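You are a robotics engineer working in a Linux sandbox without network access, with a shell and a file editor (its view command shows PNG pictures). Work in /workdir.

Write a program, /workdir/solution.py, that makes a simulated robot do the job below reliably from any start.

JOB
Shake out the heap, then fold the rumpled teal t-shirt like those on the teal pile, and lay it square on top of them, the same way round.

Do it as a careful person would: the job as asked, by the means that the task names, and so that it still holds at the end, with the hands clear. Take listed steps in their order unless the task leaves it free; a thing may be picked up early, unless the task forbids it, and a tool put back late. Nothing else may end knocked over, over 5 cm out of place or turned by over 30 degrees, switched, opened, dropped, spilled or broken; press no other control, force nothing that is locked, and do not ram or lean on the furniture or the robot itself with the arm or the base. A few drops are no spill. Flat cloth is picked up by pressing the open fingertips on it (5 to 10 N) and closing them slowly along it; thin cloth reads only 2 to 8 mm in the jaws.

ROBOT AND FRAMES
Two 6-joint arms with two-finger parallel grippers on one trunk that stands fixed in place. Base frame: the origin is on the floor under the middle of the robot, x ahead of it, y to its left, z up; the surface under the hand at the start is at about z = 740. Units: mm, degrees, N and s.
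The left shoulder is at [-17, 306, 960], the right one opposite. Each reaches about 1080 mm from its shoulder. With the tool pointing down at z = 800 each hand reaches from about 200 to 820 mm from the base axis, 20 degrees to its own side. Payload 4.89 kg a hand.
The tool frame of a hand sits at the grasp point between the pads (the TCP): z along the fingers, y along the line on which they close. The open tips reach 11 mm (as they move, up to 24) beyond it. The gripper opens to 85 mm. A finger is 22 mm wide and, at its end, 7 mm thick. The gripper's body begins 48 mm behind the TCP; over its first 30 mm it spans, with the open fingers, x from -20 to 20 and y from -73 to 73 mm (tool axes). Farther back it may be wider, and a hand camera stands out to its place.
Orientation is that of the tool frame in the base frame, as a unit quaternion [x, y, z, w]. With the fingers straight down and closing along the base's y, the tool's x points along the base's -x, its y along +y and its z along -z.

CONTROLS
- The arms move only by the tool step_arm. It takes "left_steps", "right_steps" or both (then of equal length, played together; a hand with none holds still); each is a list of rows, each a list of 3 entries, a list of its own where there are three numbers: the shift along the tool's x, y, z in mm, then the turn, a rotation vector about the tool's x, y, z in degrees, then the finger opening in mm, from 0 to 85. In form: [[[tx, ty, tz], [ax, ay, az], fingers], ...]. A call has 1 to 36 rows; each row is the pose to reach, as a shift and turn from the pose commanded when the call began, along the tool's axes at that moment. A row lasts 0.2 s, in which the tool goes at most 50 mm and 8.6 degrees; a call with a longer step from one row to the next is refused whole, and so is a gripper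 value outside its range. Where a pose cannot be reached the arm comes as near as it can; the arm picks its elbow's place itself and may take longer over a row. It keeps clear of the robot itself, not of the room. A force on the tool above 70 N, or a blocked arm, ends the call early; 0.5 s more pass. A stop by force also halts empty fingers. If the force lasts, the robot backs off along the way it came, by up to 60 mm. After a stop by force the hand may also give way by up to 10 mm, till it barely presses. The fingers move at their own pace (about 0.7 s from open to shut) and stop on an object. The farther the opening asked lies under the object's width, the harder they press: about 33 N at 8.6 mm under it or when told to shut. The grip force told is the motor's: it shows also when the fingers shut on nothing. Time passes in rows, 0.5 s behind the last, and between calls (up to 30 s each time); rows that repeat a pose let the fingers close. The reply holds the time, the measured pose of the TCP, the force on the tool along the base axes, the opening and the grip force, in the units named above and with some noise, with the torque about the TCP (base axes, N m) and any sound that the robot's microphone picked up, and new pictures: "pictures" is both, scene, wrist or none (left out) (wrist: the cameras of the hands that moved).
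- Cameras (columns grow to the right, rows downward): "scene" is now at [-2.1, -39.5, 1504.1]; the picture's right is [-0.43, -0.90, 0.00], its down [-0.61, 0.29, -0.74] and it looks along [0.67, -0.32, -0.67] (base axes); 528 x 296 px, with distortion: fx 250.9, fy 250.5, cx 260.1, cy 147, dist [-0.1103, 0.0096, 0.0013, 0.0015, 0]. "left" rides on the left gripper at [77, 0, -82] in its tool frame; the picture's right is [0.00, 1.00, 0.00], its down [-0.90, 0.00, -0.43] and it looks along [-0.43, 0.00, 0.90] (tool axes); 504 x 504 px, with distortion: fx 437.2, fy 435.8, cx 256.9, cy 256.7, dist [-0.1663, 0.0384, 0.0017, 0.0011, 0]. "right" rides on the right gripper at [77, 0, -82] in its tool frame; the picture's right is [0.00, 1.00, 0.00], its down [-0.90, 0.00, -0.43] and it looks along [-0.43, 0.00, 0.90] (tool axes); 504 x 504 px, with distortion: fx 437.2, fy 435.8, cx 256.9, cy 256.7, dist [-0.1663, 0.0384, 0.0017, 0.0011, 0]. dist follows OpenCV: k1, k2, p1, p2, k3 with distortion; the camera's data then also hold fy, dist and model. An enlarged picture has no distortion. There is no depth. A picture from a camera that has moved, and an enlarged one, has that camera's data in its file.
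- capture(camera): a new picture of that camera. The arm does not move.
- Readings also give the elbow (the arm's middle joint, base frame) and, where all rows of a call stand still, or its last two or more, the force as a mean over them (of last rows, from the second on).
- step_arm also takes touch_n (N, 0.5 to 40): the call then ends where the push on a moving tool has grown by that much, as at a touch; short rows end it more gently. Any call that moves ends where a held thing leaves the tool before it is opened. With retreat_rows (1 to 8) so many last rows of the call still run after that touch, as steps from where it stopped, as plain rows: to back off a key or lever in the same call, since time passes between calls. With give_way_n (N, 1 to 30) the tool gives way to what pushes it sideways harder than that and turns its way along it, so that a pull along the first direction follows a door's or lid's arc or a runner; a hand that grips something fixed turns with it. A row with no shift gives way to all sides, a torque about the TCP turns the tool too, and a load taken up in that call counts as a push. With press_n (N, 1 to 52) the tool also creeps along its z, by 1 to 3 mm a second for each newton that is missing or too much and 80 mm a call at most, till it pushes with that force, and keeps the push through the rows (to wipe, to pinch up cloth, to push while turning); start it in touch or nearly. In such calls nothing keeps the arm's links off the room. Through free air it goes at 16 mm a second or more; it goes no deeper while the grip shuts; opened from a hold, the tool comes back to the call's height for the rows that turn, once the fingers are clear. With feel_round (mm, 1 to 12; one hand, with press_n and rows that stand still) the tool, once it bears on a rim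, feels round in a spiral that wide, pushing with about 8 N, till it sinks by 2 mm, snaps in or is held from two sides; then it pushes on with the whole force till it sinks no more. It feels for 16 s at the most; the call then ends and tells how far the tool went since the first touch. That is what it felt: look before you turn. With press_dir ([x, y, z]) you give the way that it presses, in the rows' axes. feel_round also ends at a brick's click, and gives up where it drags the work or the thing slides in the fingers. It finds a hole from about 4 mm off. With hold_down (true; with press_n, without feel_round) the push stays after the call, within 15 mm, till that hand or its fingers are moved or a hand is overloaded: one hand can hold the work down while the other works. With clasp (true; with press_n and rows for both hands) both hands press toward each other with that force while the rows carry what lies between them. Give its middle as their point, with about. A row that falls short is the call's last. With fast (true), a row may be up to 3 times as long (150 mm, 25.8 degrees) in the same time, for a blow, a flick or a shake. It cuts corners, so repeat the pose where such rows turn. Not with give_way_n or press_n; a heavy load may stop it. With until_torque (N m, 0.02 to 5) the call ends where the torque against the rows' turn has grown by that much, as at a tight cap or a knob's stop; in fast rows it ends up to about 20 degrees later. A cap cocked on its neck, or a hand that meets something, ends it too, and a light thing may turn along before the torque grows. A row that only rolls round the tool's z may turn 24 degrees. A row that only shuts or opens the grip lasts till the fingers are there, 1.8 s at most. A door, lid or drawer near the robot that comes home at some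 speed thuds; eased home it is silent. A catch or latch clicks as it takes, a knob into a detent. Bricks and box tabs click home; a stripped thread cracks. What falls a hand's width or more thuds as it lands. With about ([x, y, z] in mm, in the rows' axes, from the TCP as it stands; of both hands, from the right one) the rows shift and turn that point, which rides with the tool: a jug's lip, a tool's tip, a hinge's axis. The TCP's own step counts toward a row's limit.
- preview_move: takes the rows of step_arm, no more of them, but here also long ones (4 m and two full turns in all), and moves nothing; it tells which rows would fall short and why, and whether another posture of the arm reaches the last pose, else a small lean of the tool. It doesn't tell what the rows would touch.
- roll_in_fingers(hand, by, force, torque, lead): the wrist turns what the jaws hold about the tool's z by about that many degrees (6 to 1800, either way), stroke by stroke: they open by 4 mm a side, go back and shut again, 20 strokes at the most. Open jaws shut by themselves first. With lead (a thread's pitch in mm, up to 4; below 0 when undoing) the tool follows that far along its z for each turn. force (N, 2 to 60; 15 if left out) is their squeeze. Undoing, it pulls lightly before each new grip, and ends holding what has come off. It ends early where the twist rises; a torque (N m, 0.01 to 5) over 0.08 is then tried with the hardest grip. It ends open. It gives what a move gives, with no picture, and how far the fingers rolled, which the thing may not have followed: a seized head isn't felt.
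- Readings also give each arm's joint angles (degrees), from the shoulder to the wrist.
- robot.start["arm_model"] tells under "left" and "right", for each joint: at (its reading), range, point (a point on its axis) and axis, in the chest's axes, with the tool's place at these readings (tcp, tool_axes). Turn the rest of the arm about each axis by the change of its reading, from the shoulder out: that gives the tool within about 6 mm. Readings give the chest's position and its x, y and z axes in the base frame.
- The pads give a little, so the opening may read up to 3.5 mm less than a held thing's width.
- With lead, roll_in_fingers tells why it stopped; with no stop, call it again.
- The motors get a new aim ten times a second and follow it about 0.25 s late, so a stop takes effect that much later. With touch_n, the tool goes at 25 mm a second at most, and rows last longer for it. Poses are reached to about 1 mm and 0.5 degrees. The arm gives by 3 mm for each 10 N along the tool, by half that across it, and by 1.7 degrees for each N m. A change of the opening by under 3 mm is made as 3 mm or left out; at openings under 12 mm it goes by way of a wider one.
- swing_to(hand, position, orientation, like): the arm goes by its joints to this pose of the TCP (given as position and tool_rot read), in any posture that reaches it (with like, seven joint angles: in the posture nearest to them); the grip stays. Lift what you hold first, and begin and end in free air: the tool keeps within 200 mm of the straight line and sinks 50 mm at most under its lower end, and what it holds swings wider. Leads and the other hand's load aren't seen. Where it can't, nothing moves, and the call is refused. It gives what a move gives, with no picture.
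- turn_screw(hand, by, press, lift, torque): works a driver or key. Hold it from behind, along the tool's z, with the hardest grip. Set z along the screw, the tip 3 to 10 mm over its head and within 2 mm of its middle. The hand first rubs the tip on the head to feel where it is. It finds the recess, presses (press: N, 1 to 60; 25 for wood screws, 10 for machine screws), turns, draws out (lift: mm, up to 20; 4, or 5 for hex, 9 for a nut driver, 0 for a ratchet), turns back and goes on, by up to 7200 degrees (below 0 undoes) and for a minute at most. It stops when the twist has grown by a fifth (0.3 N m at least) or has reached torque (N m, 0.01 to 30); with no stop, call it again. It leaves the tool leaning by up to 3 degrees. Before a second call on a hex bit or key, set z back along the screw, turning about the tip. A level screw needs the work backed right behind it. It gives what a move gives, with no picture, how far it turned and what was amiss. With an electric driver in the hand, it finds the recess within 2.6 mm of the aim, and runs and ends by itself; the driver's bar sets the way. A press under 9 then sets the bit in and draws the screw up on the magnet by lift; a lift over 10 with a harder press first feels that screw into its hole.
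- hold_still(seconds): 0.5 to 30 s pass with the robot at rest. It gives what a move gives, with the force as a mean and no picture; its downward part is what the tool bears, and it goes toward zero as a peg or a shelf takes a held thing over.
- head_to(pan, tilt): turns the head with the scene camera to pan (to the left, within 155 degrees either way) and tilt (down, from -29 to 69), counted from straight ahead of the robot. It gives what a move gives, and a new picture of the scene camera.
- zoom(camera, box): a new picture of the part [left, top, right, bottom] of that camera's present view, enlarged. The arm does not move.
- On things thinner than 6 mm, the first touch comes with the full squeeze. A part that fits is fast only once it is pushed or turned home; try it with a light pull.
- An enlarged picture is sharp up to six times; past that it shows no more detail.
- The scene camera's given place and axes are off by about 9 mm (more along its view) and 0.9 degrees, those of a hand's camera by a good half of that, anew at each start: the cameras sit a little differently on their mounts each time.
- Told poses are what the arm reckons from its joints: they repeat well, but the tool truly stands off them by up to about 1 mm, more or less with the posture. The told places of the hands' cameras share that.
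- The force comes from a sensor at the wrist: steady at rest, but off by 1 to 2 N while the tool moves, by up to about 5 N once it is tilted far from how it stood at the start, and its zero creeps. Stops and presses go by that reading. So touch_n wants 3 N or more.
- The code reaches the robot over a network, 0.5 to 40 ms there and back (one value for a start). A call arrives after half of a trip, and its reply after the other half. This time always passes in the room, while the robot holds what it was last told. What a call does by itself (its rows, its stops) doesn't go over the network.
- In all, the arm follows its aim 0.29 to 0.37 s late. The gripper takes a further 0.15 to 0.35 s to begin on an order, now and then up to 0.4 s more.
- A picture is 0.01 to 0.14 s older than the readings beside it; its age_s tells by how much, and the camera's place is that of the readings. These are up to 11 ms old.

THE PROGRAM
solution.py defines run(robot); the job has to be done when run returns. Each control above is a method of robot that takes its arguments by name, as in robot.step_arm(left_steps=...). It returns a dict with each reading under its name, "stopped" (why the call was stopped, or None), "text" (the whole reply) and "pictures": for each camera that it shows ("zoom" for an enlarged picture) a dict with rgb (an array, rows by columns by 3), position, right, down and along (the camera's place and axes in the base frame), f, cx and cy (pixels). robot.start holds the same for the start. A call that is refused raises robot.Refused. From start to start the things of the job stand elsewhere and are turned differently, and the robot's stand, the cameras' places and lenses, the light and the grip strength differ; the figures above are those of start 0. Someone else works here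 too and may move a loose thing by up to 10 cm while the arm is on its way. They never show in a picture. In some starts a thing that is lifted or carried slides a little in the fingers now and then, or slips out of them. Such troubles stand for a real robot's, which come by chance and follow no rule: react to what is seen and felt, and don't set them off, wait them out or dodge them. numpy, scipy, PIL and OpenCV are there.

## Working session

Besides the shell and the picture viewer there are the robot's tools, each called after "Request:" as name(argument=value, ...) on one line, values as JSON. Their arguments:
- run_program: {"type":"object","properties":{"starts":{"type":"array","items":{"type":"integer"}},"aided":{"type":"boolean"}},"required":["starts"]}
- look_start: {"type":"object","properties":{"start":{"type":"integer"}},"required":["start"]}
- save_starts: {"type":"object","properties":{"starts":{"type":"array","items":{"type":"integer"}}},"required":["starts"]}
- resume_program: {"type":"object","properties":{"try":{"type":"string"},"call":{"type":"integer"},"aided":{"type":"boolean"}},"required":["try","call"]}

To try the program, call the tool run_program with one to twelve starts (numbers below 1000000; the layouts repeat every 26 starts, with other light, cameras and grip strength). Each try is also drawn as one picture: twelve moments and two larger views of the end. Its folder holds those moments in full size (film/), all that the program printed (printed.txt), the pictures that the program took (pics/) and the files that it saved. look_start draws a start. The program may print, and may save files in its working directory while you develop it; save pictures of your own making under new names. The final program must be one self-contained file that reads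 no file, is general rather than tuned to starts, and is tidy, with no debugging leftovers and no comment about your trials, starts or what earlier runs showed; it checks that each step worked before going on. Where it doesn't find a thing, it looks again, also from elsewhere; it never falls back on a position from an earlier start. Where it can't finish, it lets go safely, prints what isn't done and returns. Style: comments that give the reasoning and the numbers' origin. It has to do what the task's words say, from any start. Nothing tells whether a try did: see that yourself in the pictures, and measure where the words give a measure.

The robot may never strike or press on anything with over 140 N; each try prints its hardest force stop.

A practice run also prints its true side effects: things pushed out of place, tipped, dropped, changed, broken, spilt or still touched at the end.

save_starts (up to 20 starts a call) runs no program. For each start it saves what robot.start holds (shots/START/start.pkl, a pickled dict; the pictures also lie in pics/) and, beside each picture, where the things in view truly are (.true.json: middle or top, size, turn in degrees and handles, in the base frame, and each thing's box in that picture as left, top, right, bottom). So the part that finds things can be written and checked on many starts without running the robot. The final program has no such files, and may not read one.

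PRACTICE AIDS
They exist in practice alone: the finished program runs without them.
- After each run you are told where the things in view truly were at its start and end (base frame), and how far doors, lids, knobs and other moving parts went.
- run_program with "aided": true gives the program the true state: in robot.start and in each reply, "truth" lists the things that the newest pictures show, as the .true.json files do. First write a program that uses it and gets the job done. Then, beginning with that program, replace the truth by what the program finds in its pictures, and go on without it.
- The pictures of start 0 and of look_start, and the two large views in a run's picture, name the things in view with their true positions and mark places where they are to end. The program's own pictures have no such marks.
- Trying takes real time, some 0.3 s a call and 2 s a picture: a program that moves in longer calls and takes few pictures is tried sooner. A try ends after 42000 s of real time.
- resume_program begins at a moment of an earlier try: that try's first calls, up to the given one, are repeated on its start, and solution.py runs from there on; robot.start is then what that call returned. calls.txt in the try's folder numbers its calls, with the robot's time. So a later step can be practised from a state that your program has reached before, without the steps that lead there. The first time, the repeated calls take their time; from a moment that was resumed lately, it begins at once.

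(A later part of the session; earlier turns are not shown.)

Request:
run_program(starts=[0,1,2,3,6,8,9,10,11,13,14,15], aided=true)

```text
start 0: the program ran to its end; ended at 93 s after 36 calls; force stops 0; side effects: none; picture: runs/009_start0/film.png
truly, at the start (base frame, mm): teal t-shirt middle [752.0, -382.0, 772.0], its own corners (two of the hem, then the upper outer ends) [[673.0, -377.0, 741.0], [746.0, -378.0, 741.0], [789.0, -486.0, 741.0], [707.0, -299.0, 741.0]], the middle of its top edge [833.0, -415.0, 745.0], 20% lying open; folded teal t-shirt middle [401.0, -273.0, 777.0], turned -85.0 degrees; folded teal t-shirt middle [403.0, -279.0, 756.0], turned -88.0 degrees; shirt board middle [401.0, -278.0, 743.0], turned -87.0 degrees
truly, at the end (base frame, mm): teal t-shirt middle [558.0, 168.0, 748.0], its own corners (two of the hem, then the upper outer ends) [[768.0, 270.0, 780.0], [757.0, 83.0, 755.0], [492.0, 131.0, 756.0], [471.0, 352.0, 755.0]], the middle of its top edge [356.0, 163.0, 744.0], 70% lying open; folded teal t-shirt middle [401.0, -273.0, 777.0], turned -85.0 degrees; folded teal t-shirt middle [403.0, -279.0, 756.0], turned -88.0 degrees; shirt board middle [401.0, -278.0, 743.0], turned -87.0 degrees

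start 1: the program ran to its end; ended at 61 s after 26 calls; force stops 0; side effects: camp tee is still touched; picture: runs/009_start1/film.png
truly, at the start (base frame, mm): teal t-shirt middle [669.0, -367.0, 772.0], its own corners (two of the hem, then the upper outer ends) [[590.0, -372.0, 741.0], [662.0, -363.0, 741.0], [719.0, -465.0, 741.0], [613.0, -290.0, 741.0]], the middle of its top edge [753.0, -389.0, 745.0], 21% lying open; folded teal t-shirt middle [423.0, -274.0, 777.0], turned -110.0 degrees; folded teal t-shirt middle [418.0, -279.0, 756.0], turned -113.0 degrees; shirt board middle [420.0, -278.0, 743.0], turned -111.0 degrees
truly, at the end (base frame, mm): teal t-shirt middle [402.0, 283.0, 933.0], its own corners (two of the hem, then the upper outer ends) [[379.0, 303.0, 1215.0], [377.0, 250.0, 915.0], [394.0, 169.0, 741.0], [372.0, 296.0, 895.0]], the middle of its top edge [456.0, 352.0, 782.0], 12% lying open

start 2: the program ran to its end; ended at 81 s after 34 calls; force stops 0; side effects: camp tee is still touched; picture: runs/009_start2/film.png
truly, at the start (base frame, mm): teal t-shirt middle [672.0, -384.0, 772.0], its own corners (two of the hem, then the upper outer ends) [[593.0, -375.0, 741.0], [665.0, -380.0, 741.0], [703.0, -490.0, 741.0], [631.0, -299.0, 741.0]], the middle of its top edge [750.0, -422.0, 745.0], 21% lying open; folded teal t-shirt middle [413.0, -309.0, 777.0], turned -83.0 degrees; folded teal t-shirt middle [415.0, -313.0, 756.0], turned -86.0 degrees; shirt board middle [412.0, -314.0, 743.0], turned -85.0 degrees
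truly, at the end (base frame, mm): teal t-shirt middle [574.0, 175.0, 757.0], its own corners (two of the hem, then the upper outer ends) [[749.0, 293.0, 760.0], [753.0, 82.0, 803.0], [455.0, 112.0, 845.0], [480.0, 366.0, 749.0]], the middle of its top edge [376.0, 164.0, 742.0], 66% lying open

start 3: the program ran to its end; ended at 43 s after 18 calls; force stops 0; side effects: camp tee is still touched; picture: runs/009_start3/film.png
truly, at the start (base frame, mm): teal t-shirt middle [696.0, -459.0, 772.0], its own corners (two of the hem, then the upper outer ends) [[621.0, -433.0, 741.0], [691.0, -453.0, 741.0], [705.0, -569.0, 741.0], [674.0, -367.0, 741.0]], the middle of its top edge [765.0, -511.0, 745.0], 21% lying open; folded teal t-shirt middle [427.0, -343.0, 777.0], turned -87.0 degrees; folded teal t-shirt middle [428.0, -350.0, 756.0], turned -90.0 degrees; shirt board middle [426.0, -348.0, 743.0], turned -88.0 degrees
truly, at the end (base frame, mm): teal t-shirt middle [561.0, -165.0, 920.0], its own corners (two of the hem, then the upper outer ends) [[546.0, -219.0, 744.0], [471.0, -298.0, 937.0], [570.0, -117.0, 1172.0], [599.0, -149.0, 749.0]], the middle of its top edge [562.0, -164.0, 936.0], 15% lying open

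start 6: the program ran to its end; ended at 66 s after 28 calls; force stops 0; side effects: camp tee is still touched; picture: runs/009_start6/film.png
truly, at the start (base frame, mm): teal t-shirt middle [724.0, -357.0, 772.0], its own corners (two of the hem, then the upper outer ends) [[645.0, -345.0, 741.0], [718.0, -352.0, 741.0], [752.0, -463.0, 741.0], [686.0, -270.0, 741.0]], the middle of its top edge [801.0, -396.0, 745.0], 21% lying open; folded teal t-shirt middle [417.0, -271.0, 777.0], turned -68.0 degrees; folded teal t-shirt middle [420.0, -278.0, 756.0], turned -71.0 degrees; shirt board middle [418.0, -276.0, 743.0], turned -70.0 degrees
truly, at the end (base frame, mm): teal t-shirt middle [563.0, 149.0, 746.0], its own corners (two of the hem, then the upper outer ends) [[744.0, 306.0, 744.0], [744.0, 6.0, 754.0], [460.0, -70.0, 748.0], [509.0, 336.0, 758.0]], the middle of its top edge [359.0, 151.0, 742.0], 84% lying open; folded teal t-shirt middle [417.0, -271.0, 777.0], turned -68.0 degrees; shirt board middle [418.0, -276.0, 743.0], turned -70.0 degrees; folded teal t-shirt middle [420.0, -278.0, 756.0], turned -71.0 degrees

start 8: the program ran to its end; ended at 63 s after 26 calls; force stops 0; side effects: camp tee is still touched; picture: runs/009_start8/film.png
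truly, at the start (base frame, mm): teal t-shirt middle [732.0, -418.0, 772.0], its own corners (two of the hem, then the upper outer ends) [[653.0, -407.0, 741.0], [726.0, -413.0, 741.0], [762.0, -524.0, 741.0], [692.0, -332.0, 741.0]], the middle of its top edge [810.0, -456.0, 745.0], 21% lying open; folded teal t-shirt middle [403.0, -367.0, 777.0], turned -104.0 degrees; folded teal t-shirt middle [399.0, -377.0, 756.0], turned -107.0 degrees; shirt board middle [401.0, -372.0, 743.0], turned -105.0 degrees
truly, at the end (base frame, mm): teal t-shirt middle [381.0, 270.0, 946.0], its own corners (two of the hem, then the upper outer ends) [[390.0, 306.0, 1209.0], [365.0, 227.0, 923.0], [328.0, 196.0, 741.0], [357.0, 220.0, 912.0]], the middle of its top edge [403.0, 358.0, 799.0], 11% lying open

start 9: the program ran to its end; ended at 70 s after 30 calls; force stops 0; side effects: none; picture: runs/009_start9/film.png
truly, at the start (base frame, mm): teal t-shirt middle [751.0, -403.0, 772.0], its own corners (two of the hem, then the upper outer ends) [[674.0, -386.0, 741.0], [746.0, -398.0, 741.0], [772.0, -511.0, 741.0], [719.0, -314.0, 741.0]], the middle of its top edge [826.0, -448.0, 745.0], 21% lying open; folded teal t-shirt middle [412.0, -303.0, 777.0], turned -98.0 degrees; folded teal t-shirt middle [410.0, -317.0, 756.0], turned -100.0 degrees; shirt board middle [411.0, -308.0, 743.0], turned -99.0 degrees
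truly, at the end (base frame, mm): teal t-shirt middle [555.0, 134.0, 746.0], its own corners (two of the hem, then the upper outer ends) [[795.0, 270.0, 757.0], [752.0, -43.0, 752.0], [432.0, -72.0, 747.0], [537.0, 266.0, 742.0]], the middle of its top edge [356.0, 168.0, 742.0], 86% lying open; folded teal t-shirt middle [412.0, -303.0, 777.0], turned -98.0 degrees

start 10: the program ran to its end; ended at 21 s after 12 calls; force stops 0; side effects: none; picture: runs/009_start10/film.png
truly, at the start (base frame, mm): teal t-shirt middle [761.0, -390.0, 772.0], its own corners (two of the hem, then the upper outer ends) [[682.0, -396.0, 741.0], [754.0, -386.0, 741.0], [813.0, -487.0, 741.0], [704.0, -314.0, 741.0]], the middle of its top edge [845.0, -410.0, 745.0], 21% lying open; folded teal t-shirt middle [431.0, -284.0, 777.0], turned -84.0 degrees; folded teal t-shirt middle [433.0, -289.0, 756.0], turned -87.0 degrees; shirt board middle [431.0, -289.0, 743.0], turned -86.0 degrees
truly, at the end (base frame, mm): teal t-shirt middle [761.0, -390.0, 772.0], its own corners (two of the hem, then the upper outer ends) [[682.0, -396.0, 741.0], [754.0, -386.0, 741.0], [813.0, -487.0, 741.0], [704.0, -314.0, 741.0]], the middle of its top edge [845.0, -410.0, 745.0], 21% lying open; folded teal t-shirt middle [431.0, -284.0, 777.0], turned -84.0 degrees; folded teal t-shirt middle [433.0, -289.0, 756.0], turned -87.0 degrees; shirt board middle [431.0, -289.0, 743.0], turned -86.0 degrees

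start 11: the program ran to its end; ended at 64 s after 25 calls; force stops 0; side effects: camp tee is still touched; picture: runs/009_start11/film.png
truly, at the start (base frame, mm): teal t-shirt middle [732.0, -434.0, 772.0], its own corners (two of the hem, then the upper outer ends) [[653.0, -427.0, 741.0], [726.0, -430.0, 741.0], [767.0, -539.0, 741.0], [689.0, -350.0, 741.0]], the middle of its top edge [812.0, -469.0, 745.0], 21% lying open; folded teal t-shirt middle [436.0, -293.0, 777.0], turned -84.0 degrees; folded teal t-shirt middle [438.0, -298.0, 756.0], turned -87.0 degrees; shirt board middle [435.0, -298.0, 743.0], turned -86.0 degrees
truly, at the end (base frame, mm): teal t-shirt middle [661.0, 157.0, 747.0], its own corners (two of the hem, then the upper outer ends) [[457.0, 299.0, 748.0], [486.0, -25.0, 741.0], [751.0, -71.0, 741.0], [718.0, 393.0, 751.0]], the middle of its top edge [662.0, 157.0, 742.0], 69% lying open; folded teal t-shirt middle [436.0, -293.0, 777.0], turned -84.0 degrees; shirt board middle [435.0, -298.0, 743.0], turned -86.0 degrees; folded teal t-shirt middle [438.0, -298.0, 756.0], turned -87.0 degrees

start 13: the program ran to its end; ended at 65 s after 26 calls; force stops 0; side effects: camp tee is still touched; picture: runs/009_start13/film.png
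truly, at the start (base frame, mm): teal t-shirt middle [710.0, -346.0, 772.0], its own corners (two of the hem, then the upper outer ends) [[633.0, -328.0, 741.0], [705.0, -341.0, 741.0], [730.0, -455.0, 741.0], [679.0, -257.0, 741.0]], the middle of its top edge [784.0, -392.0, 745.0], 21% lying open; folded teal t-shirt middle [458.0, -242.0, 777.0], turned -88.0 degrees; folded teal t-shirt middle [457.0, -250.0, 756.0], turned -91.0 degrees; shirt board middle [456.0, -247.0, 743.0], turned -89.0 degrees
truly, at the end (base frame, mm): teal t-shirt middle [393.0, 281.0, 929.0], its own corners (two of the hem, then the upper outer ends) [[380.0, 304.0, 1207.0], [354.0, 306.0, 907.0], [472.0, 192.0, 751.0], [373.0, 323.0, 890.0]], the middle of its top edge [366.0, 295.0, 777.0], 12% lying open

start 14: the program ran to its end; ended at 59 s after 25 calls; force stops 0; side effects: camp tee is still touched; picture: runs/009_start14/film.png
truly, at the start (base frame, mm): teal t-shirt middle [653.0, -448.0, 772.0], its own corners (two of the hem, then the upper outer ends) [[573.0, -447.0, 741.0], [646.0, -444.0, 741.0], [695.0, -550.0, 741.0], [603.0, -367.0, 741.0]], the middle of its top edge [735.0, -477.0, 745.0], 20% lying open; folded teal t-shirt middle [397.0, -297.0, 777.0], turned -83.0 degrees; folded teal t-shirt middle [399.0, -301.0, 756.0], turned -85.0 degrees; shirt board middle [396.0, -302.0, 743.0], turned -84.0 degrees
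truly, at the end (base frame, mm): teal t-shirt middle [659.0, 134.0, 747.0], its own corners (two of the hem, then the upper outer ends) [[471.0, 294.0, 749.0], [467.0, -29.0, 741.0], [750.0, -102.0, 741.0], [740.0, 358.0, 753.0]], the middle of its top edge [688.0, 126.0, 742.0], 71% lying open; folded teal t-shirt middle [397.0, -297.0, 777.0], turned -83.0 degrees; shirt board middle [396.0, -302.0, 743.0], turned -84.0 degrees; folded teal t-shirt middle [399.0, -301.0, 756.0], turned -85.0 degrees

start 15: the program ran to its end; ended at 63 s after 25 calls; force stops 0; side effects: camp tee is still touched; picture: runs/009_start15/film.png
truly, at the start (base frame, mm): teal t-shirt middle [754.0, -437.0, 772.0], its own corners (two of the hem, then the upper outer ends) [[675.0, -429.0, 741.0], [748.0, -433.0, 741.0], [787.0, -543.0, 741.0], [713.0, -353.0, 741.0]], the middle of its top edge [833.0, -474.0, 745.0], 20% lying open; folded teal t-shirt middle [401.0, -288.0, 777.0], turned -86.0 degrees; folded teal t-shirt middle [403.0, -294.0, 756.0], turned -89.0 degrees; shirt board middle [400.0, -293.0, 743.0], turned -88.0 degrees
truly, at the end (base frame, mm): teal t-shirt middle [663.0, 135.0, 746.0], its own corners (two of the hem, then the upper outer ends) [[474.0, 300.0, 747.0], [474.0, -29.0, 741.0], [739.0, -102.0, 750.0], [747.0, 361.0, 749.0]], the middle of its top edge [660.0, 135.0, 742.0], 70% lying open; folded teal t-shirt middle [401.0, -288.0, 777.0], turned -86.0 degrees; shirt board middle [400.0, -293.0, 743.0], turned -88.0 degrees; folded teal t-shirt middle [403.0, -294.0, 756.0], turned -89.0 degrees
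```

```bash
cd /workdir; for k in 0 1 2 3 6 8 9 10 11 13 14 15; do echo "=== $k"; grep -v '^ *$' runs/009_start$k/printed.txt | grep -vE '^  File|^    [a-z]+[ .(]|truth|\^\^|^calibrate|^pile|^start' | cut -c1-170; done
```

```text
=== 0
corner left [ 693. -277.] [1.9 3.1]
corner right [ 788. -506.] [-2.   4.4]
[pinched] real 682 t 35 L z766.3 F6.6 o1.9 g32 R z766.6 F5.6 o3.0 g5
[taut] real 1114 t 42 L z1201.7 F0.1 o1.9 g33 R z1203.2 F-0.9 o3.0 g4
[laid] real 1582 t 52 L z1089.9 F-0.3 o23.9 g0 R z1088.5 F-1.1 o23.9 g0
corner left [461. 292.] [1.3 0.7]
corner right [462. -19.] [2.  1.9]
[pinched] real 1941 t 62 L z766.3 F6.0 o2.3 g15 R z766.5 F6.5 o1.5 g33
[laid out] real 2319 t 74 L z1089.1 F0.3 o24.3 g0 R z1088.3 F-0.5 o23.9 g0
spread 308 x 413 mm, sleeves 37 and 79, collar 79 wide and 1 aside, area 1258, print 0
corner right [470. -62.] [1.  0.8]
corner left [759. -15.] [-1.1 -0.1]
[pinched] real 2644 t 85 L z765.7 F5.9 o1.9 g29 R z766.2 F5.8 o3.0 g4
[turned] real 2747 t 88 L z773.5 F1.2 o1.9 g29 R z777.3 F0.4 o2.3 g33
Traceback (most recent call last):
<run_path>.Setback: the shirt is not where it was laid
[end] real 2839 t 93 L z1088.3 F0.4 o23.9 g0 R z1088.9 F-0.9 o24.3 g0
=== 1
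corner left [ 598. -270.] [-0.5  2.4]
corner right [ 725. -485.] [-7.   5.2]
[pinched] real 319 t 31 L z765.6 F5.8 o2.4 g34 R z768.1 F5.2 o2.4 g33
[taut] real 896 t 38 L z1202.4 F0.2 o2.4 g34 R z1203.9 F-0.3 o1.9 g34
[laid] real 1405 t 48 L z1090.0 F-0.3 o24.3 g0 R z1088.7 F0.0 o24.0 g0
corner left [487. 287.] [3.5 4.8]
corner right [471. -23.] [ 3.3 -0.8]
[pinched] real 1789 t 58 L z766.2 F6.2 o2.4 g33 R z767.0 F5.4 o0.8 g2
Traceback (most recent call last):
<run_path>.Setback: the right hand holds no cloth
[end] real 1919 t 61 L z1233.3 F-1.6 o2.4 g34 R z1233.5 F0.0 o0.3 g0
=== 2
corner left [ 620. -276.] [0.9 1.8]
corner right [ 701. -511.] [-3.   4.8]
[pinched] real 356 t 32 L z765.9 F5.4 o2.7 g30 R z766.5 F5.9 o2.3 g31
[taut] real 965 t 39 L z1201.6 F0.0 o2.3 g31 R z1203.3 F-0.4 o2.3 g30
[laid] real 1500 t 49 L z1089.1 F0.1 o23.8 g0 R z1089.3 F-0.1 o24.6 g0
corner left [481. 292.] [1.2 1.4]
corner right [472. -22.] [ 1.9 -0.3]
[pinched] real 1878 t 59 L z766.5 F6.0 o3.5 g7 R z766.1 F6.6 o1.6 g31
[laid out] real 2342 t 71 L z1089.5 F0.4 o24.6 g0 R z1088.6 F0.3 o23.8 g0
spread 317 x 393 mm, sleeves 75 and 70, collar 137 wide and -23 aside, area 1317, print 0
corner right [451. -84.] [-2.   0.2]
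corner left [762. -12.] [ -5.9 -10.7]
[pinched] real 2482 t 79 L z767.7 F6.0 o2.3 g31 R z766.1 F4.9 o2.7 g30
0, near: 14}, leans)
<run_path>.Setback: an arm fell short
[end] real 2610 t 81 L z812.0 F0.7 o2.3 g31 R z870.6 F0.7 o2.7 g31
=== 3
corner left [ 666. -342.] [1.9 2.9]
corner right [ 697. -586.] [0.3 3.5]
[pinched] real 686 t 35 L z766.7 F6.1 o3.9 g3 R z767.1 F6.0 o3.6 g3
Traceback (most recent call last):
<run_path>.Setback: the left hand holds no cloth
[end] real 1178 t 43 L z1202.5 F0.5 o0.0 g15 R z1204.0 F-0.4 o2.1 g20
=== 6
corner left [ 675. -246.] [ 1. -0.]
corner right [ 751. -485.] [-5.8  6.2]
[pinched] real 716 t 34 L z766.1 F5.4 o2.8 g30 R z766.8 F5.7 o3.5 g4
[taut] real 1149 t 41 L z1200.7 F-0.3 o2.4 g30 R z1202.2 F0.0 o2.4 g30
[laid] real 1658 t 51 L z1089.0 F0.2 o23.4 g0 R z1088.6 F-0.3 o23.4 g0
corner left [459. 296.] [4.3 1.6]
corner right [480. -11.] [ 3.6 -0.2]
[pinched] real 1832 t 58 L z766.7 F5.2 o2.1 g30 R z766.5 F5.4 o1.0 g30
tion.py", line 738, in lay_out
<run_path>.Setback: stopped in row 20 (right hand): the held thing left the tool; the commanded pose is now the measured one
[end] real 2180 t 66 L z769.8 F2.8 o2.1 g29 R z766.9 F0.3 o0.0 g24
=== 8
corner left [ 680. -308.] [0.5 0.2]
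corner right [ 760. -541.] [-3.  4.]
[pinched] real 417 t 32 L z766.8 F6.6 o2.1 g44 R z765.3 F6.3 o2.4 g43
[taut] real 882 t 39 L z1203.3 F0.5 o2.1 g44 R z1203.8 F0.2 o2.4 g44
[laid] real 1320 t 49 L z1088.2 F0.1 o24.1 g0 R z1088.7 F0.2 o24.5 g0
corner left [455. 296.] [1.7 0.4]
corner right [492. -14.] [1.9 0.3]
[pinched] real 1744 t 60 L z766.6 F6.6 o2.1 g44 R z765.1 F5.5 o0.7 g1
Traceback (most recent call last):
<run_path>.Setback: the right hand holds no cloth
[end] real 1871 t 62 L z1234.4 F-0.3 o2.1 g44 R z1232.3 F0.0 o0.3 g0
=== 9
corner left [ 711. -289.] [0.6 0.1]
corner right [ 770. -531.] [-4.6  5.6]
[pinched] real 401 t 30 L z767.4 F5.4 o1.5 g41 R z766.8 F6.4 o2.1 g41
[taut] real 871 t 37 L z1201.1 F0.0 o1.5 g41 R z1203.8 F-0.6 o2.1 g41
[laid] real 1345 t 48 L z1088.4 F-0.1 o23.6 g0 R z1088.3 F0.3 o23.9 g0
corner left [458. 301.] [-0.1  0.1]
corner right [481. -12.] [1.1 0. ]
[pinched] real 1773 t 58 L z766.6 F6.3 o3.2 g10 R z766.6 F5.3 o1.5 g40
Traceback (most recent call last):
<run_path>.Setback: the shirt is not where it was laid
[end] real 2271 t 70 L z1088.5 F-0.3 o24.3 g0 R z1088.2 F0.0 o23.6 g0
=== 10
Traceback (most recent call last):
<run_path>.Setback: the shirt is not in sight
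[end] real 78 t 21 L z1073.7 F-0.8 o85.2 g0 R z1124.1 F0.1 o85.2 g0
=== 11
corner left [ 678. -327.] [-1.3  1.8]
corner right [ 767. -559.] [-4.   4.8]
[pinched] real 688 t 34 L z766.4 F4.9 o3.2 g8 R z766.8 F5.6 o2.5 g23
[taut] real 1148 t 42 L z1203.1 F-0.3 o2.9 g7 R z1202.4 F-0.7 o2.5 g24
[laid] real 1651 t 54 L z1088.6 F0.2 o23.8 g0 R z1089.0 F-0.3 o24.5 g0
corner left [456. 296.] [1.6 1.4]
corner right [486. -16.] [ 1.8 -0.9]
[pinched] real 2007 t 64 L z766.5 F4.1 o2.5 g24 R z766.2 F6.7 o0.0 g12
Traceback (most recent call last):
<run_path>.Setback: the right hand holds no cloth
[end] real 2007 t 64 L z766.5 F4.1 o2.5 g24 R z766.2 F6.7 o0.0 g12
=== 13
corner left [ 668. -234.] [1.9 2.9]
corner right [ 726. -476.] [-1.8  5.2]
[pinched] real 678 t 33 L z764.8 F6.3 o2.3 g41 R z767.1 F4.7 o3.0 g18
[taut] real 1166 t 40 L z1202.5 F0.0 o2.3 g40 R z1203.2 F-0.1 o3.0 g18
[laid] real 1725 t 53 L z1088.6 F0.1 o24.3 g0 R z1088.5 F-0.6 o23.9 g0
corner left [457. 296.] [2.9 2.9]
corner right [484. -16.] [1.7 2.3]
[pinched] real 2066 t 62 L z766.1 F5.7 o2.3 g18 R z766.4 F5.3 o1.1 g1
Traceback (most recent call last):
<run_path>.Setback: the right hand holds no cloth
[end] real 2173 t 65 L z1233.1 F-0.9 o2.3 g17 R z1232.9 F-0.2 o0.0 g34
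=== 14
corner left [ 589. -344.] [0.7 1.3]
corner right [ 695. -570.] [-4.   4.2]
[pinched] real 675 t 35 L z765.9 F5.8 o2.9 g13 R z767.0 F6.1 o2.3 g26
[taut] real 1214 t 42 L z1201.8 F-0.8 o2.9 g12 R z1203.6 F0.1 o2.3 g26
[laid] real 1751 t 52 L z1089.2 F-0.4 o23.7 g0 R z1089.3 F0.2 o24.4 g0
corner left [472. 292.] [0.2 0.8]
corner right [468. -20.] [2.3 0.2]
[pinched] real 1905 t 59 L z766.5 F7.3 o2.9 g26 R z766.4 F4.9 o0.0 g21
Traceback (most recent call last):
<run_path>.Setback: the right hand holds no cloth
[end] real 1905 t 59 L z766.5 F7.3 o2.9 g26 R z766.4 F4.9 o0.0 g21
=== 15
no corner for left
corner right [ 786. -564.] [-3.   6.2]
[pinched] real 374 t 34 L z767.3 F6.5 o2.4 g25 R z767.5 F5.4 o2.8 g25
[taut] real 852 t 41 L z1202.8 F-0.3 o2.4 g25 R z1203.3 F-0.3 o2.8 g25
[laid] real 1398 t 53 L z1089.7 F0.4 o24.4 g0 R z1088.2 F0.3 o23.6 g0
corner left [474. 297.] [-0.7  0.9]
corner right [470. -18.] [ 2.1 -0.3]
[pinched] real 1784 t 63 L z766.4 F5.7 o3.6 g5 R z766.7 F5.8 o0.0 g20
Traceback (most recent call last):
<run_path>.Setback: the right hand holds no cloth
[end] real 1784 t 63 L z766.4 F5.7 o3.6 g5 R z766.7 F5.8 o0.0 g20
```

```bash
cd /workdir; cat dev/sheet.py; ls runs/009_start0 runs/009_start0/pics | head -80; python3 dev/sheet.py view/a.png 4 400 $(for k in 0 1 2 6 8 9 11 13 14 15; do echo runs/009_start$k/top02.png; done); ls -la --time-style=full-iso runs/009_start*/printed.txt
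```

```text
import sys,cv2,numpy as np
# sheet.py out cols height files...
out,cols,h=sys.argv[1],int(sys.argv[2]),int(sys.argv[3])
ims=[]
for f in sys.argv[4:]:
    im=cv2.imread(f); im=cv2.resize(im,(int(im.shape[1]*h/im.shape[0]),h),interpolation=cv2.INTER_CUBIC if h>im.shape[0] else cv2.INTER_AREA)
    cv2.putText(im,'/'.join(f.split('/')[1::2])[:-4] if f.startswith('runs') else f,(3,14),0,0.45,(0,255,255),1); ims.append(im)
rows=[np.hstack(ims[i:i+cols]) for i in range(0,len(ims),cols)]
w=max(r.shape[1] for r in rows)
cv2.imwrite(out,np.vstack([np.pad(r,((0,0),(0,w-r.shape[1]),(0,0))) for r in rows]))
runs/009_start0:
calls.txt
film
film.png
pics
printed.txt
shape01.pkl
shape02.pkl
shape04.pkl
shape05.pkl
side03.png
solution.py
top01.png
top02.png
top04.png
top05.png

runs/009_start0/pics:
000_left.json
000_left.png
000_right.json
000_right.png
000_scene.json
000_scene.png
001_scene.json
001_scene.png
002_left.json
002_left.png
002_right.json
002_right.png
004_zoom.json
004_zoom.png
005_right.json
005_right.png
007_right.json
007_right.png
008_right.json
008_right.png
011_left.json
011_left.png
015_zoom.json
015_zoom.png
016_left.json
016_left.png
016_right.json
016_right.png
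017_left.json
017_left.png
017_right.json
017_right.png
029_left.json
029_left.png
029_right.json
029_right.png
030_left.json
030_left.png
030_right.json
030_right.png
036_zoom.json
036_zoom.png
040_left.json
040_left.png
040_right.json
040_right.png
041_left.json
041_left.png
041_right.json
041_right.png
048_left.json
048_left.png
048_right.json
048_right.png
-rw-r--r-- 1 agent agent 6113 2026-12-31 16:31:12.567954408 +0000 runs/009_start0/printed.txt
-rw-r--r-- 1 agent agent 5638 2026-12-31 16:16:00.243910793 +0000 runs/009_start1/printed.txt
-rw-r--r-- 1 agent agent 5155 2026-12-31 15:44:09.379819442 +0000 runs/009_start10/printed.txt
-rw-r--r-- 1 agent agent 5851 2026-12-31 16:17:28.379915007 +0000 runs/009_start11/printed.txt
-rw-r--r-- 1 agent agent 5747 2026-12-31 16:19:04.319919593 +0000 runs/009_start13/printed.txt
-rw-r--r-- 1 agent agent 5779 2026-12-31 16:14:36.643906797 +0000 runs/009_start14/printed.txt
-rw-r--r-- 1 agent agent 5862 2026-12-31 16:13:41.215904147 +0000 runs/009_start15/printed.txt
-rw-r--r-- 1 agent agent 6453 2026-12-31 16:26:20.071940425 +0000 runs/009_start2/printed.txt
-rw-r--r-- 1 agent agent 5561 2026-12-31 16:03:47.267875752 +0000 runs/009_start3/printed.txt
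-rw-r--r-- 1 agent agent 5850 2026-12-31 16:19:11.163919920 +0000 runs/009_start6/printed.txt
-rw-r--r-- 1 agent agent 5708 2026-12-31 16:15:26.955909202 +0000 runs/009_start8/printed.txt
-rw-r--r-- 1 agent agent 5692 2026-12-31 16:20:37.835924064 +0000 runs/009_start9/printed.txt
```

View /workdir/view/a.png

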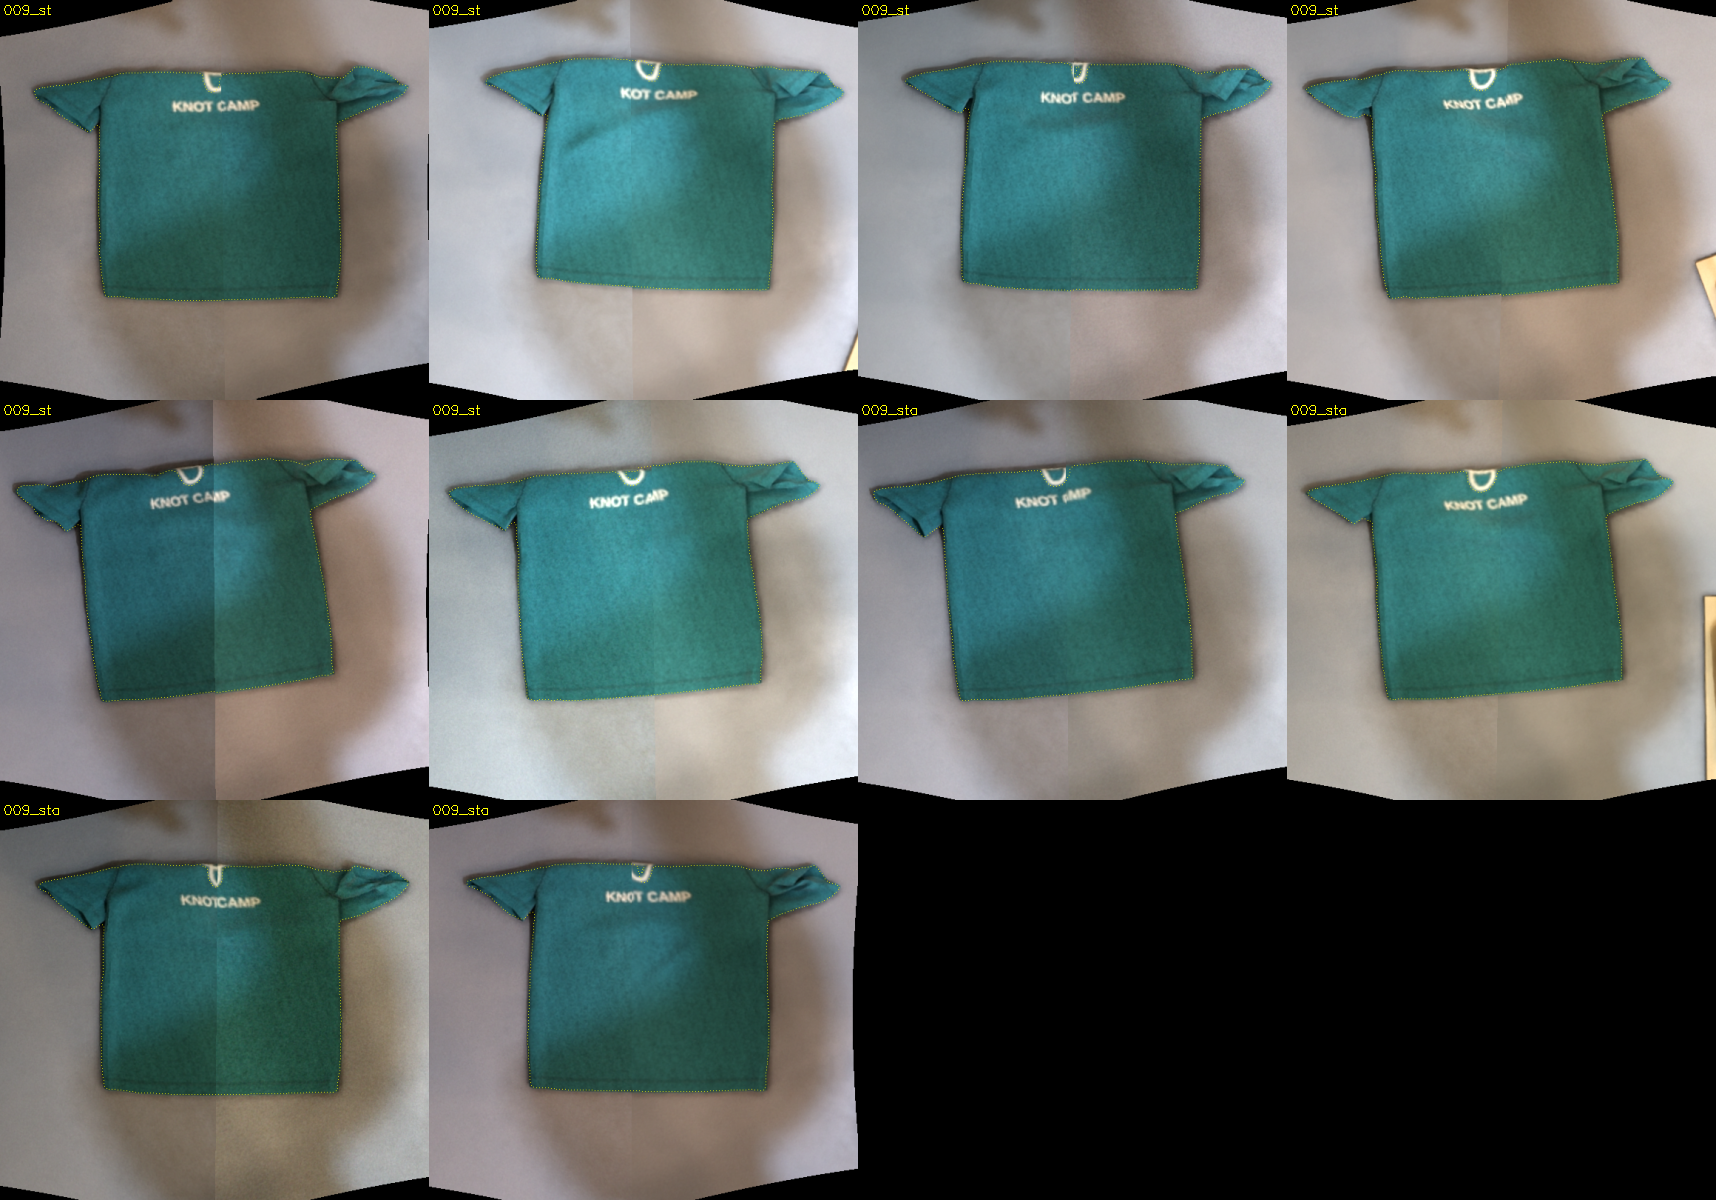

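```bash
cd /workdir; sed -i "s#'/'.join(f.split('/')\[1::2\])\[:-4\]#f[5:-4].replace('start','')#" dev/sheet.py; python3 dev/sheet.py view/a.png 4 440 runs/009_start0/top04.png runs/009_start0/top05.png runs/009_start2/top04.png runs/009_start9/top04.png; python3 dev/sheet.py view/b.png 4 260 runs/009_start{0,2,6,9}/side03.png; cat runs/009_start2/calls.txt | tail -5 | cut -c1-300; tail -c 1500 runs/009_start2/printed.txt | grep -v '^ *$'; ls runs/009_start2/film
```

```text
30 70.6 s step_arm
31 74.7 s step_arm
32 75.9 s step_arm
33 78.6 s step_arm
34 81.4 s step_arm
00_0s.png
01_1s.png
02_7s.png
03_20s.png
04_28s.png
05_37s.png
06_45s.png
07_52s.png
08_59s.png
09_75s.png
10_81s.png
11_81s.png
```

View /workdir/view/a.png

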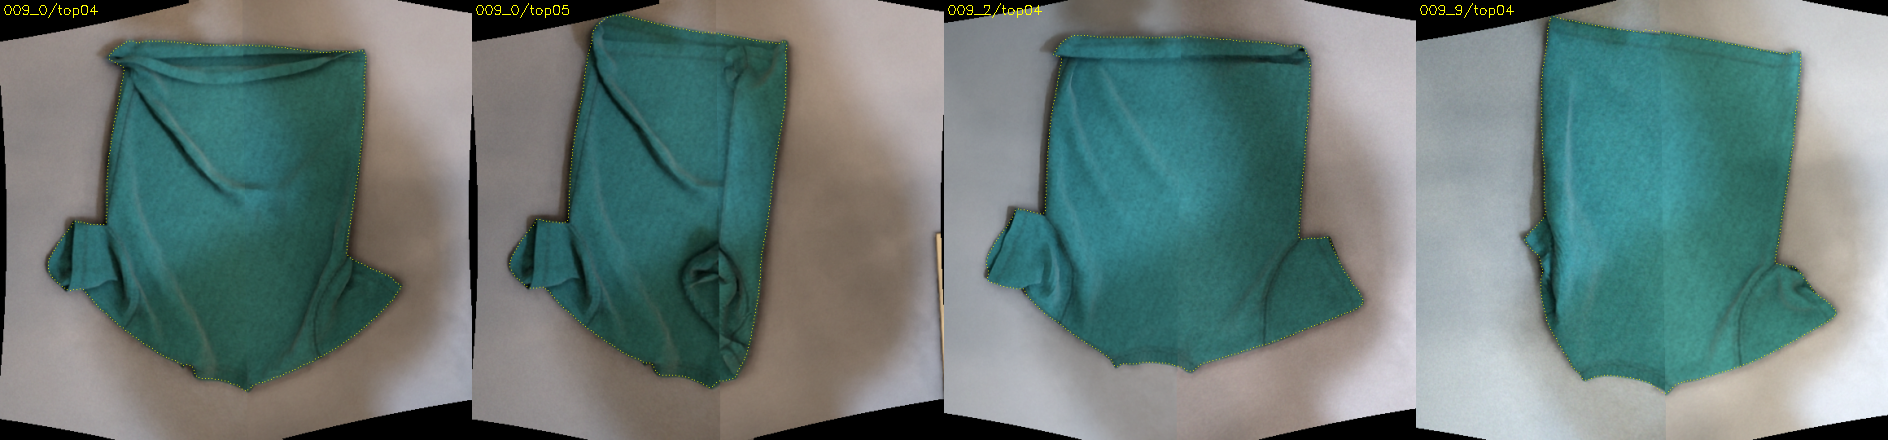

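View /workdir/runs/009_start0/film.png

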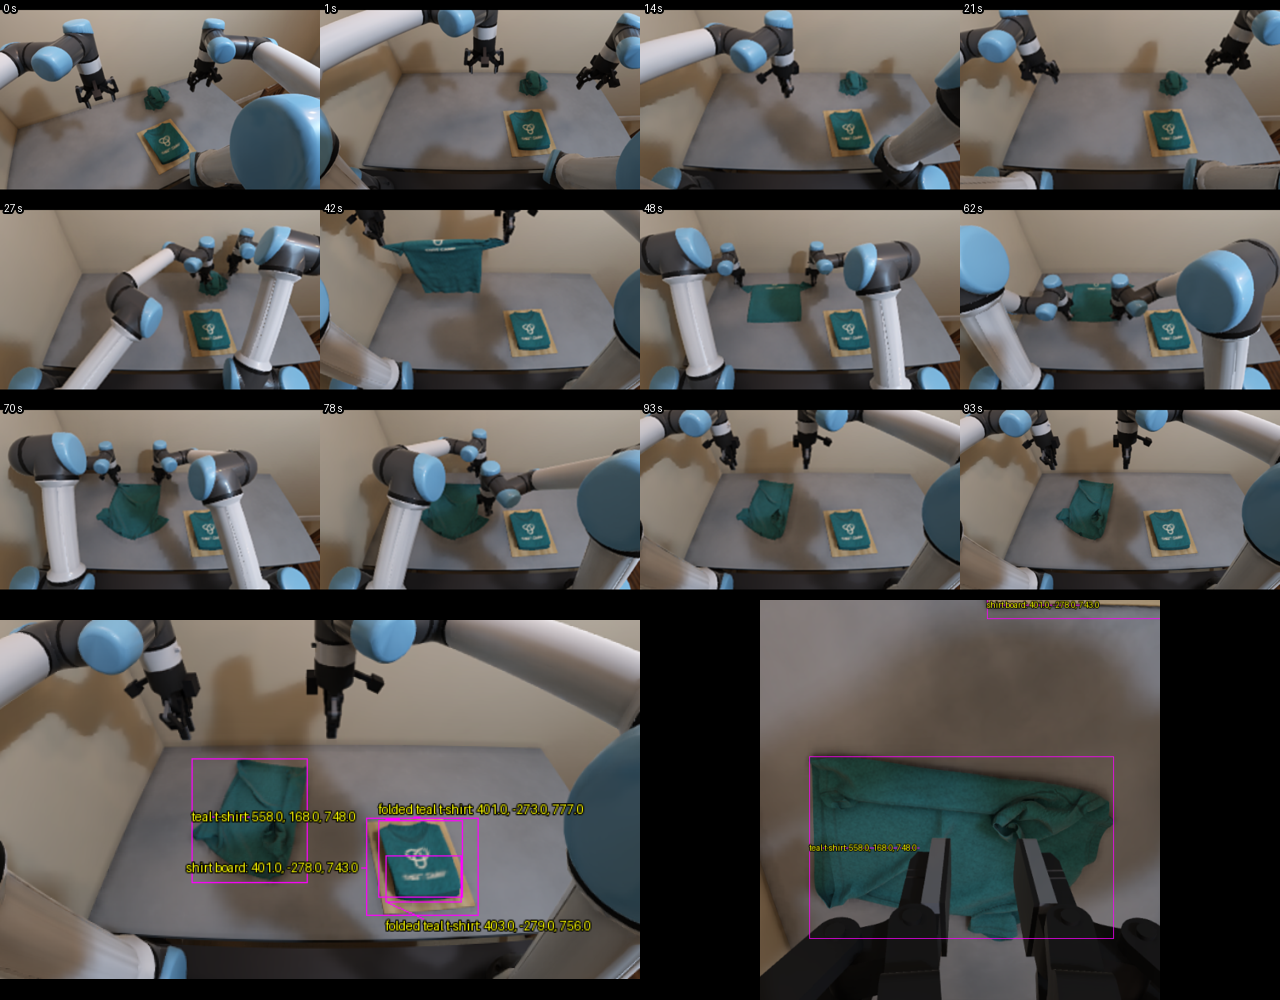

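```bash
cd /workdir; python3 dev/sheet.py view/b.png 3 340 runs/009_start{0,2,6,9}/side03.png $(ls runs/009_start10/pics/*zoom.png); for k in 0 2 3 9; do awk '{printf "%s:%s ", $1, $2}' runs/009_start$k/calls.txt; echo; done; grep -v '^ *$' runs/009_start2/printed.txt | tail -22 | cut -c1-250
```

```text
1:1.3 2:3.4 3:5.0 4:5.0 5:6.8 6:10.1 7:11.7 8:14.3 9:16.4 10:18.6 11:20.9 12:21.0 13:23.4 14:27.1 15:28.4 16:34.7 17:39.4 18:41.8 19:43.9 20:48.0 21:49.7 22:52.0 23:54.7 24:56.0 25:62.4 26:65.3 27:65.3 28:70.0 29:71.9 30:74.4 31:77.8 32:79.1 33:85.4 34:87.9 35:89.8 36:92.6 
1:1.4 2:3.6 3:5.1 4:5.1 5:7.0 6:10.2 7:11.6 8:14.9 9:17.2 10:20.3 11:22.6 12:22.6 13:25.1 14:28.5 15:29.9 16:31.9 17:36.6 18:39.0 19:41.2 20:45.2 21:47.1 22:49.3 23:51.6 24:52.9 25:59.1 26:61.9 27:61.9 28:66.6 29:68.2 30:70.6 31:74.7 32:75.9 33:78.6 34:81.4 
1:1.4 2:3.6 3:5.1 4:5.1 5:6.7 6:9.9 7:11.3 8:13.7 9:16.1 10:18.6 11:21.0 12:21.0 13:23.4 14:26.8 15:28.9 16:35.1 17:40.7 18:43.3 
1:1.3 2:3.3 3:4.8 4:4.8 5:6.6 6:9.8 7:11.2 8:13.6 9:15.9 10:18.1 11:20.6 12:20.6 13:22.9 14:26.2 15:27.4 16:30.0 17:34.4 18:36.8 19:39.6 20:43.8 21:45.3 22:48.4 23:50.7 24:51.9 25:58.1 26:60.9 27:60.9 28:65.5 29:67.1 30:69.6 
[laid out] real 2342 t 71 L z1089.5 F0.4 o24.6 g0 R z1088.6 F0.3 o23.8 g0
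    truth {'centre': [571, 150, 745], 'corners': [[765, 286, 752], [477, 377, 745], [447, -83, 742], [761, -10, 745]], 'top_z': 763.0, 'own_corners': [[747, 301, 760], [745, -16, 763], [441, -76, 744], [480, 366, 749]], 'lies_open': 0.88, 'neck': [37
spread 317 x 393 mm, sleeves 75 and 70, collar 137 wide and -23 aside, area 1317, print 0
corner right [451. -84.] [-2.   0.2]
corner left [762. -12.] [ -5.9 -10.7]
[pinched] real 2482 t 79 L z767.7 F6.0 o2.3 g31 R z766.1 F4.9 o2.7 g30
0, near: 14}, leans)
    ~~~~~~~~~~~~~~^^^^^^^^^^^^^^^^^^^^^^^^^^^^^^^^^^^^^^^^^^^^^^^^^^^^^^^^^
  File "solution.py", line 759, in turn_over
    self.follow(stages, stride=35)
    ~~~~~~~~~~~^^^^^^^^^^^^^^^^^^^
  File "solution.py", line 708, in follow
    self.arms.move({hand: [stage[hand] for stage in stages] for hand in stages[0]}, **options)
    ~~~~~~~~~~~~~~^^^^^^^^^^^^^^^^^^^^^^^^^^^^^^^^^^^^^^^^^^^^^^^^^^^^^^^^^^^^^^^^^^^^^^^^^^^^
  File "solution.py", line 462, in move
    self.play(rows, look, **options)
    ~~~~~~~~~^^^^^^^^^^^^^^^^^^^^^^^
  File "solution.py", line 444, in play
    raise Setback(self.reply['stopped'] or 'an arm fell short')
<run_path>.Setback: an arm fell short
[end] real 2610 t 81 L z812.0 F0.7 o2.3 g31 R z870.6 F0.7 o2.7 g31
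    truth {'centre': [574, 175, 757], 'corners': [[769, 280, 753], [478, 377, 745], [388, 84, 758], [762, 62, 752]], 'top_z': 859.0, 'own_corners': [[749, 293, 760], [753, 82, 803], [455, 112, 845], [480, 366, 749]], 'lies_open': 0.66, 'neck': [376, 
```

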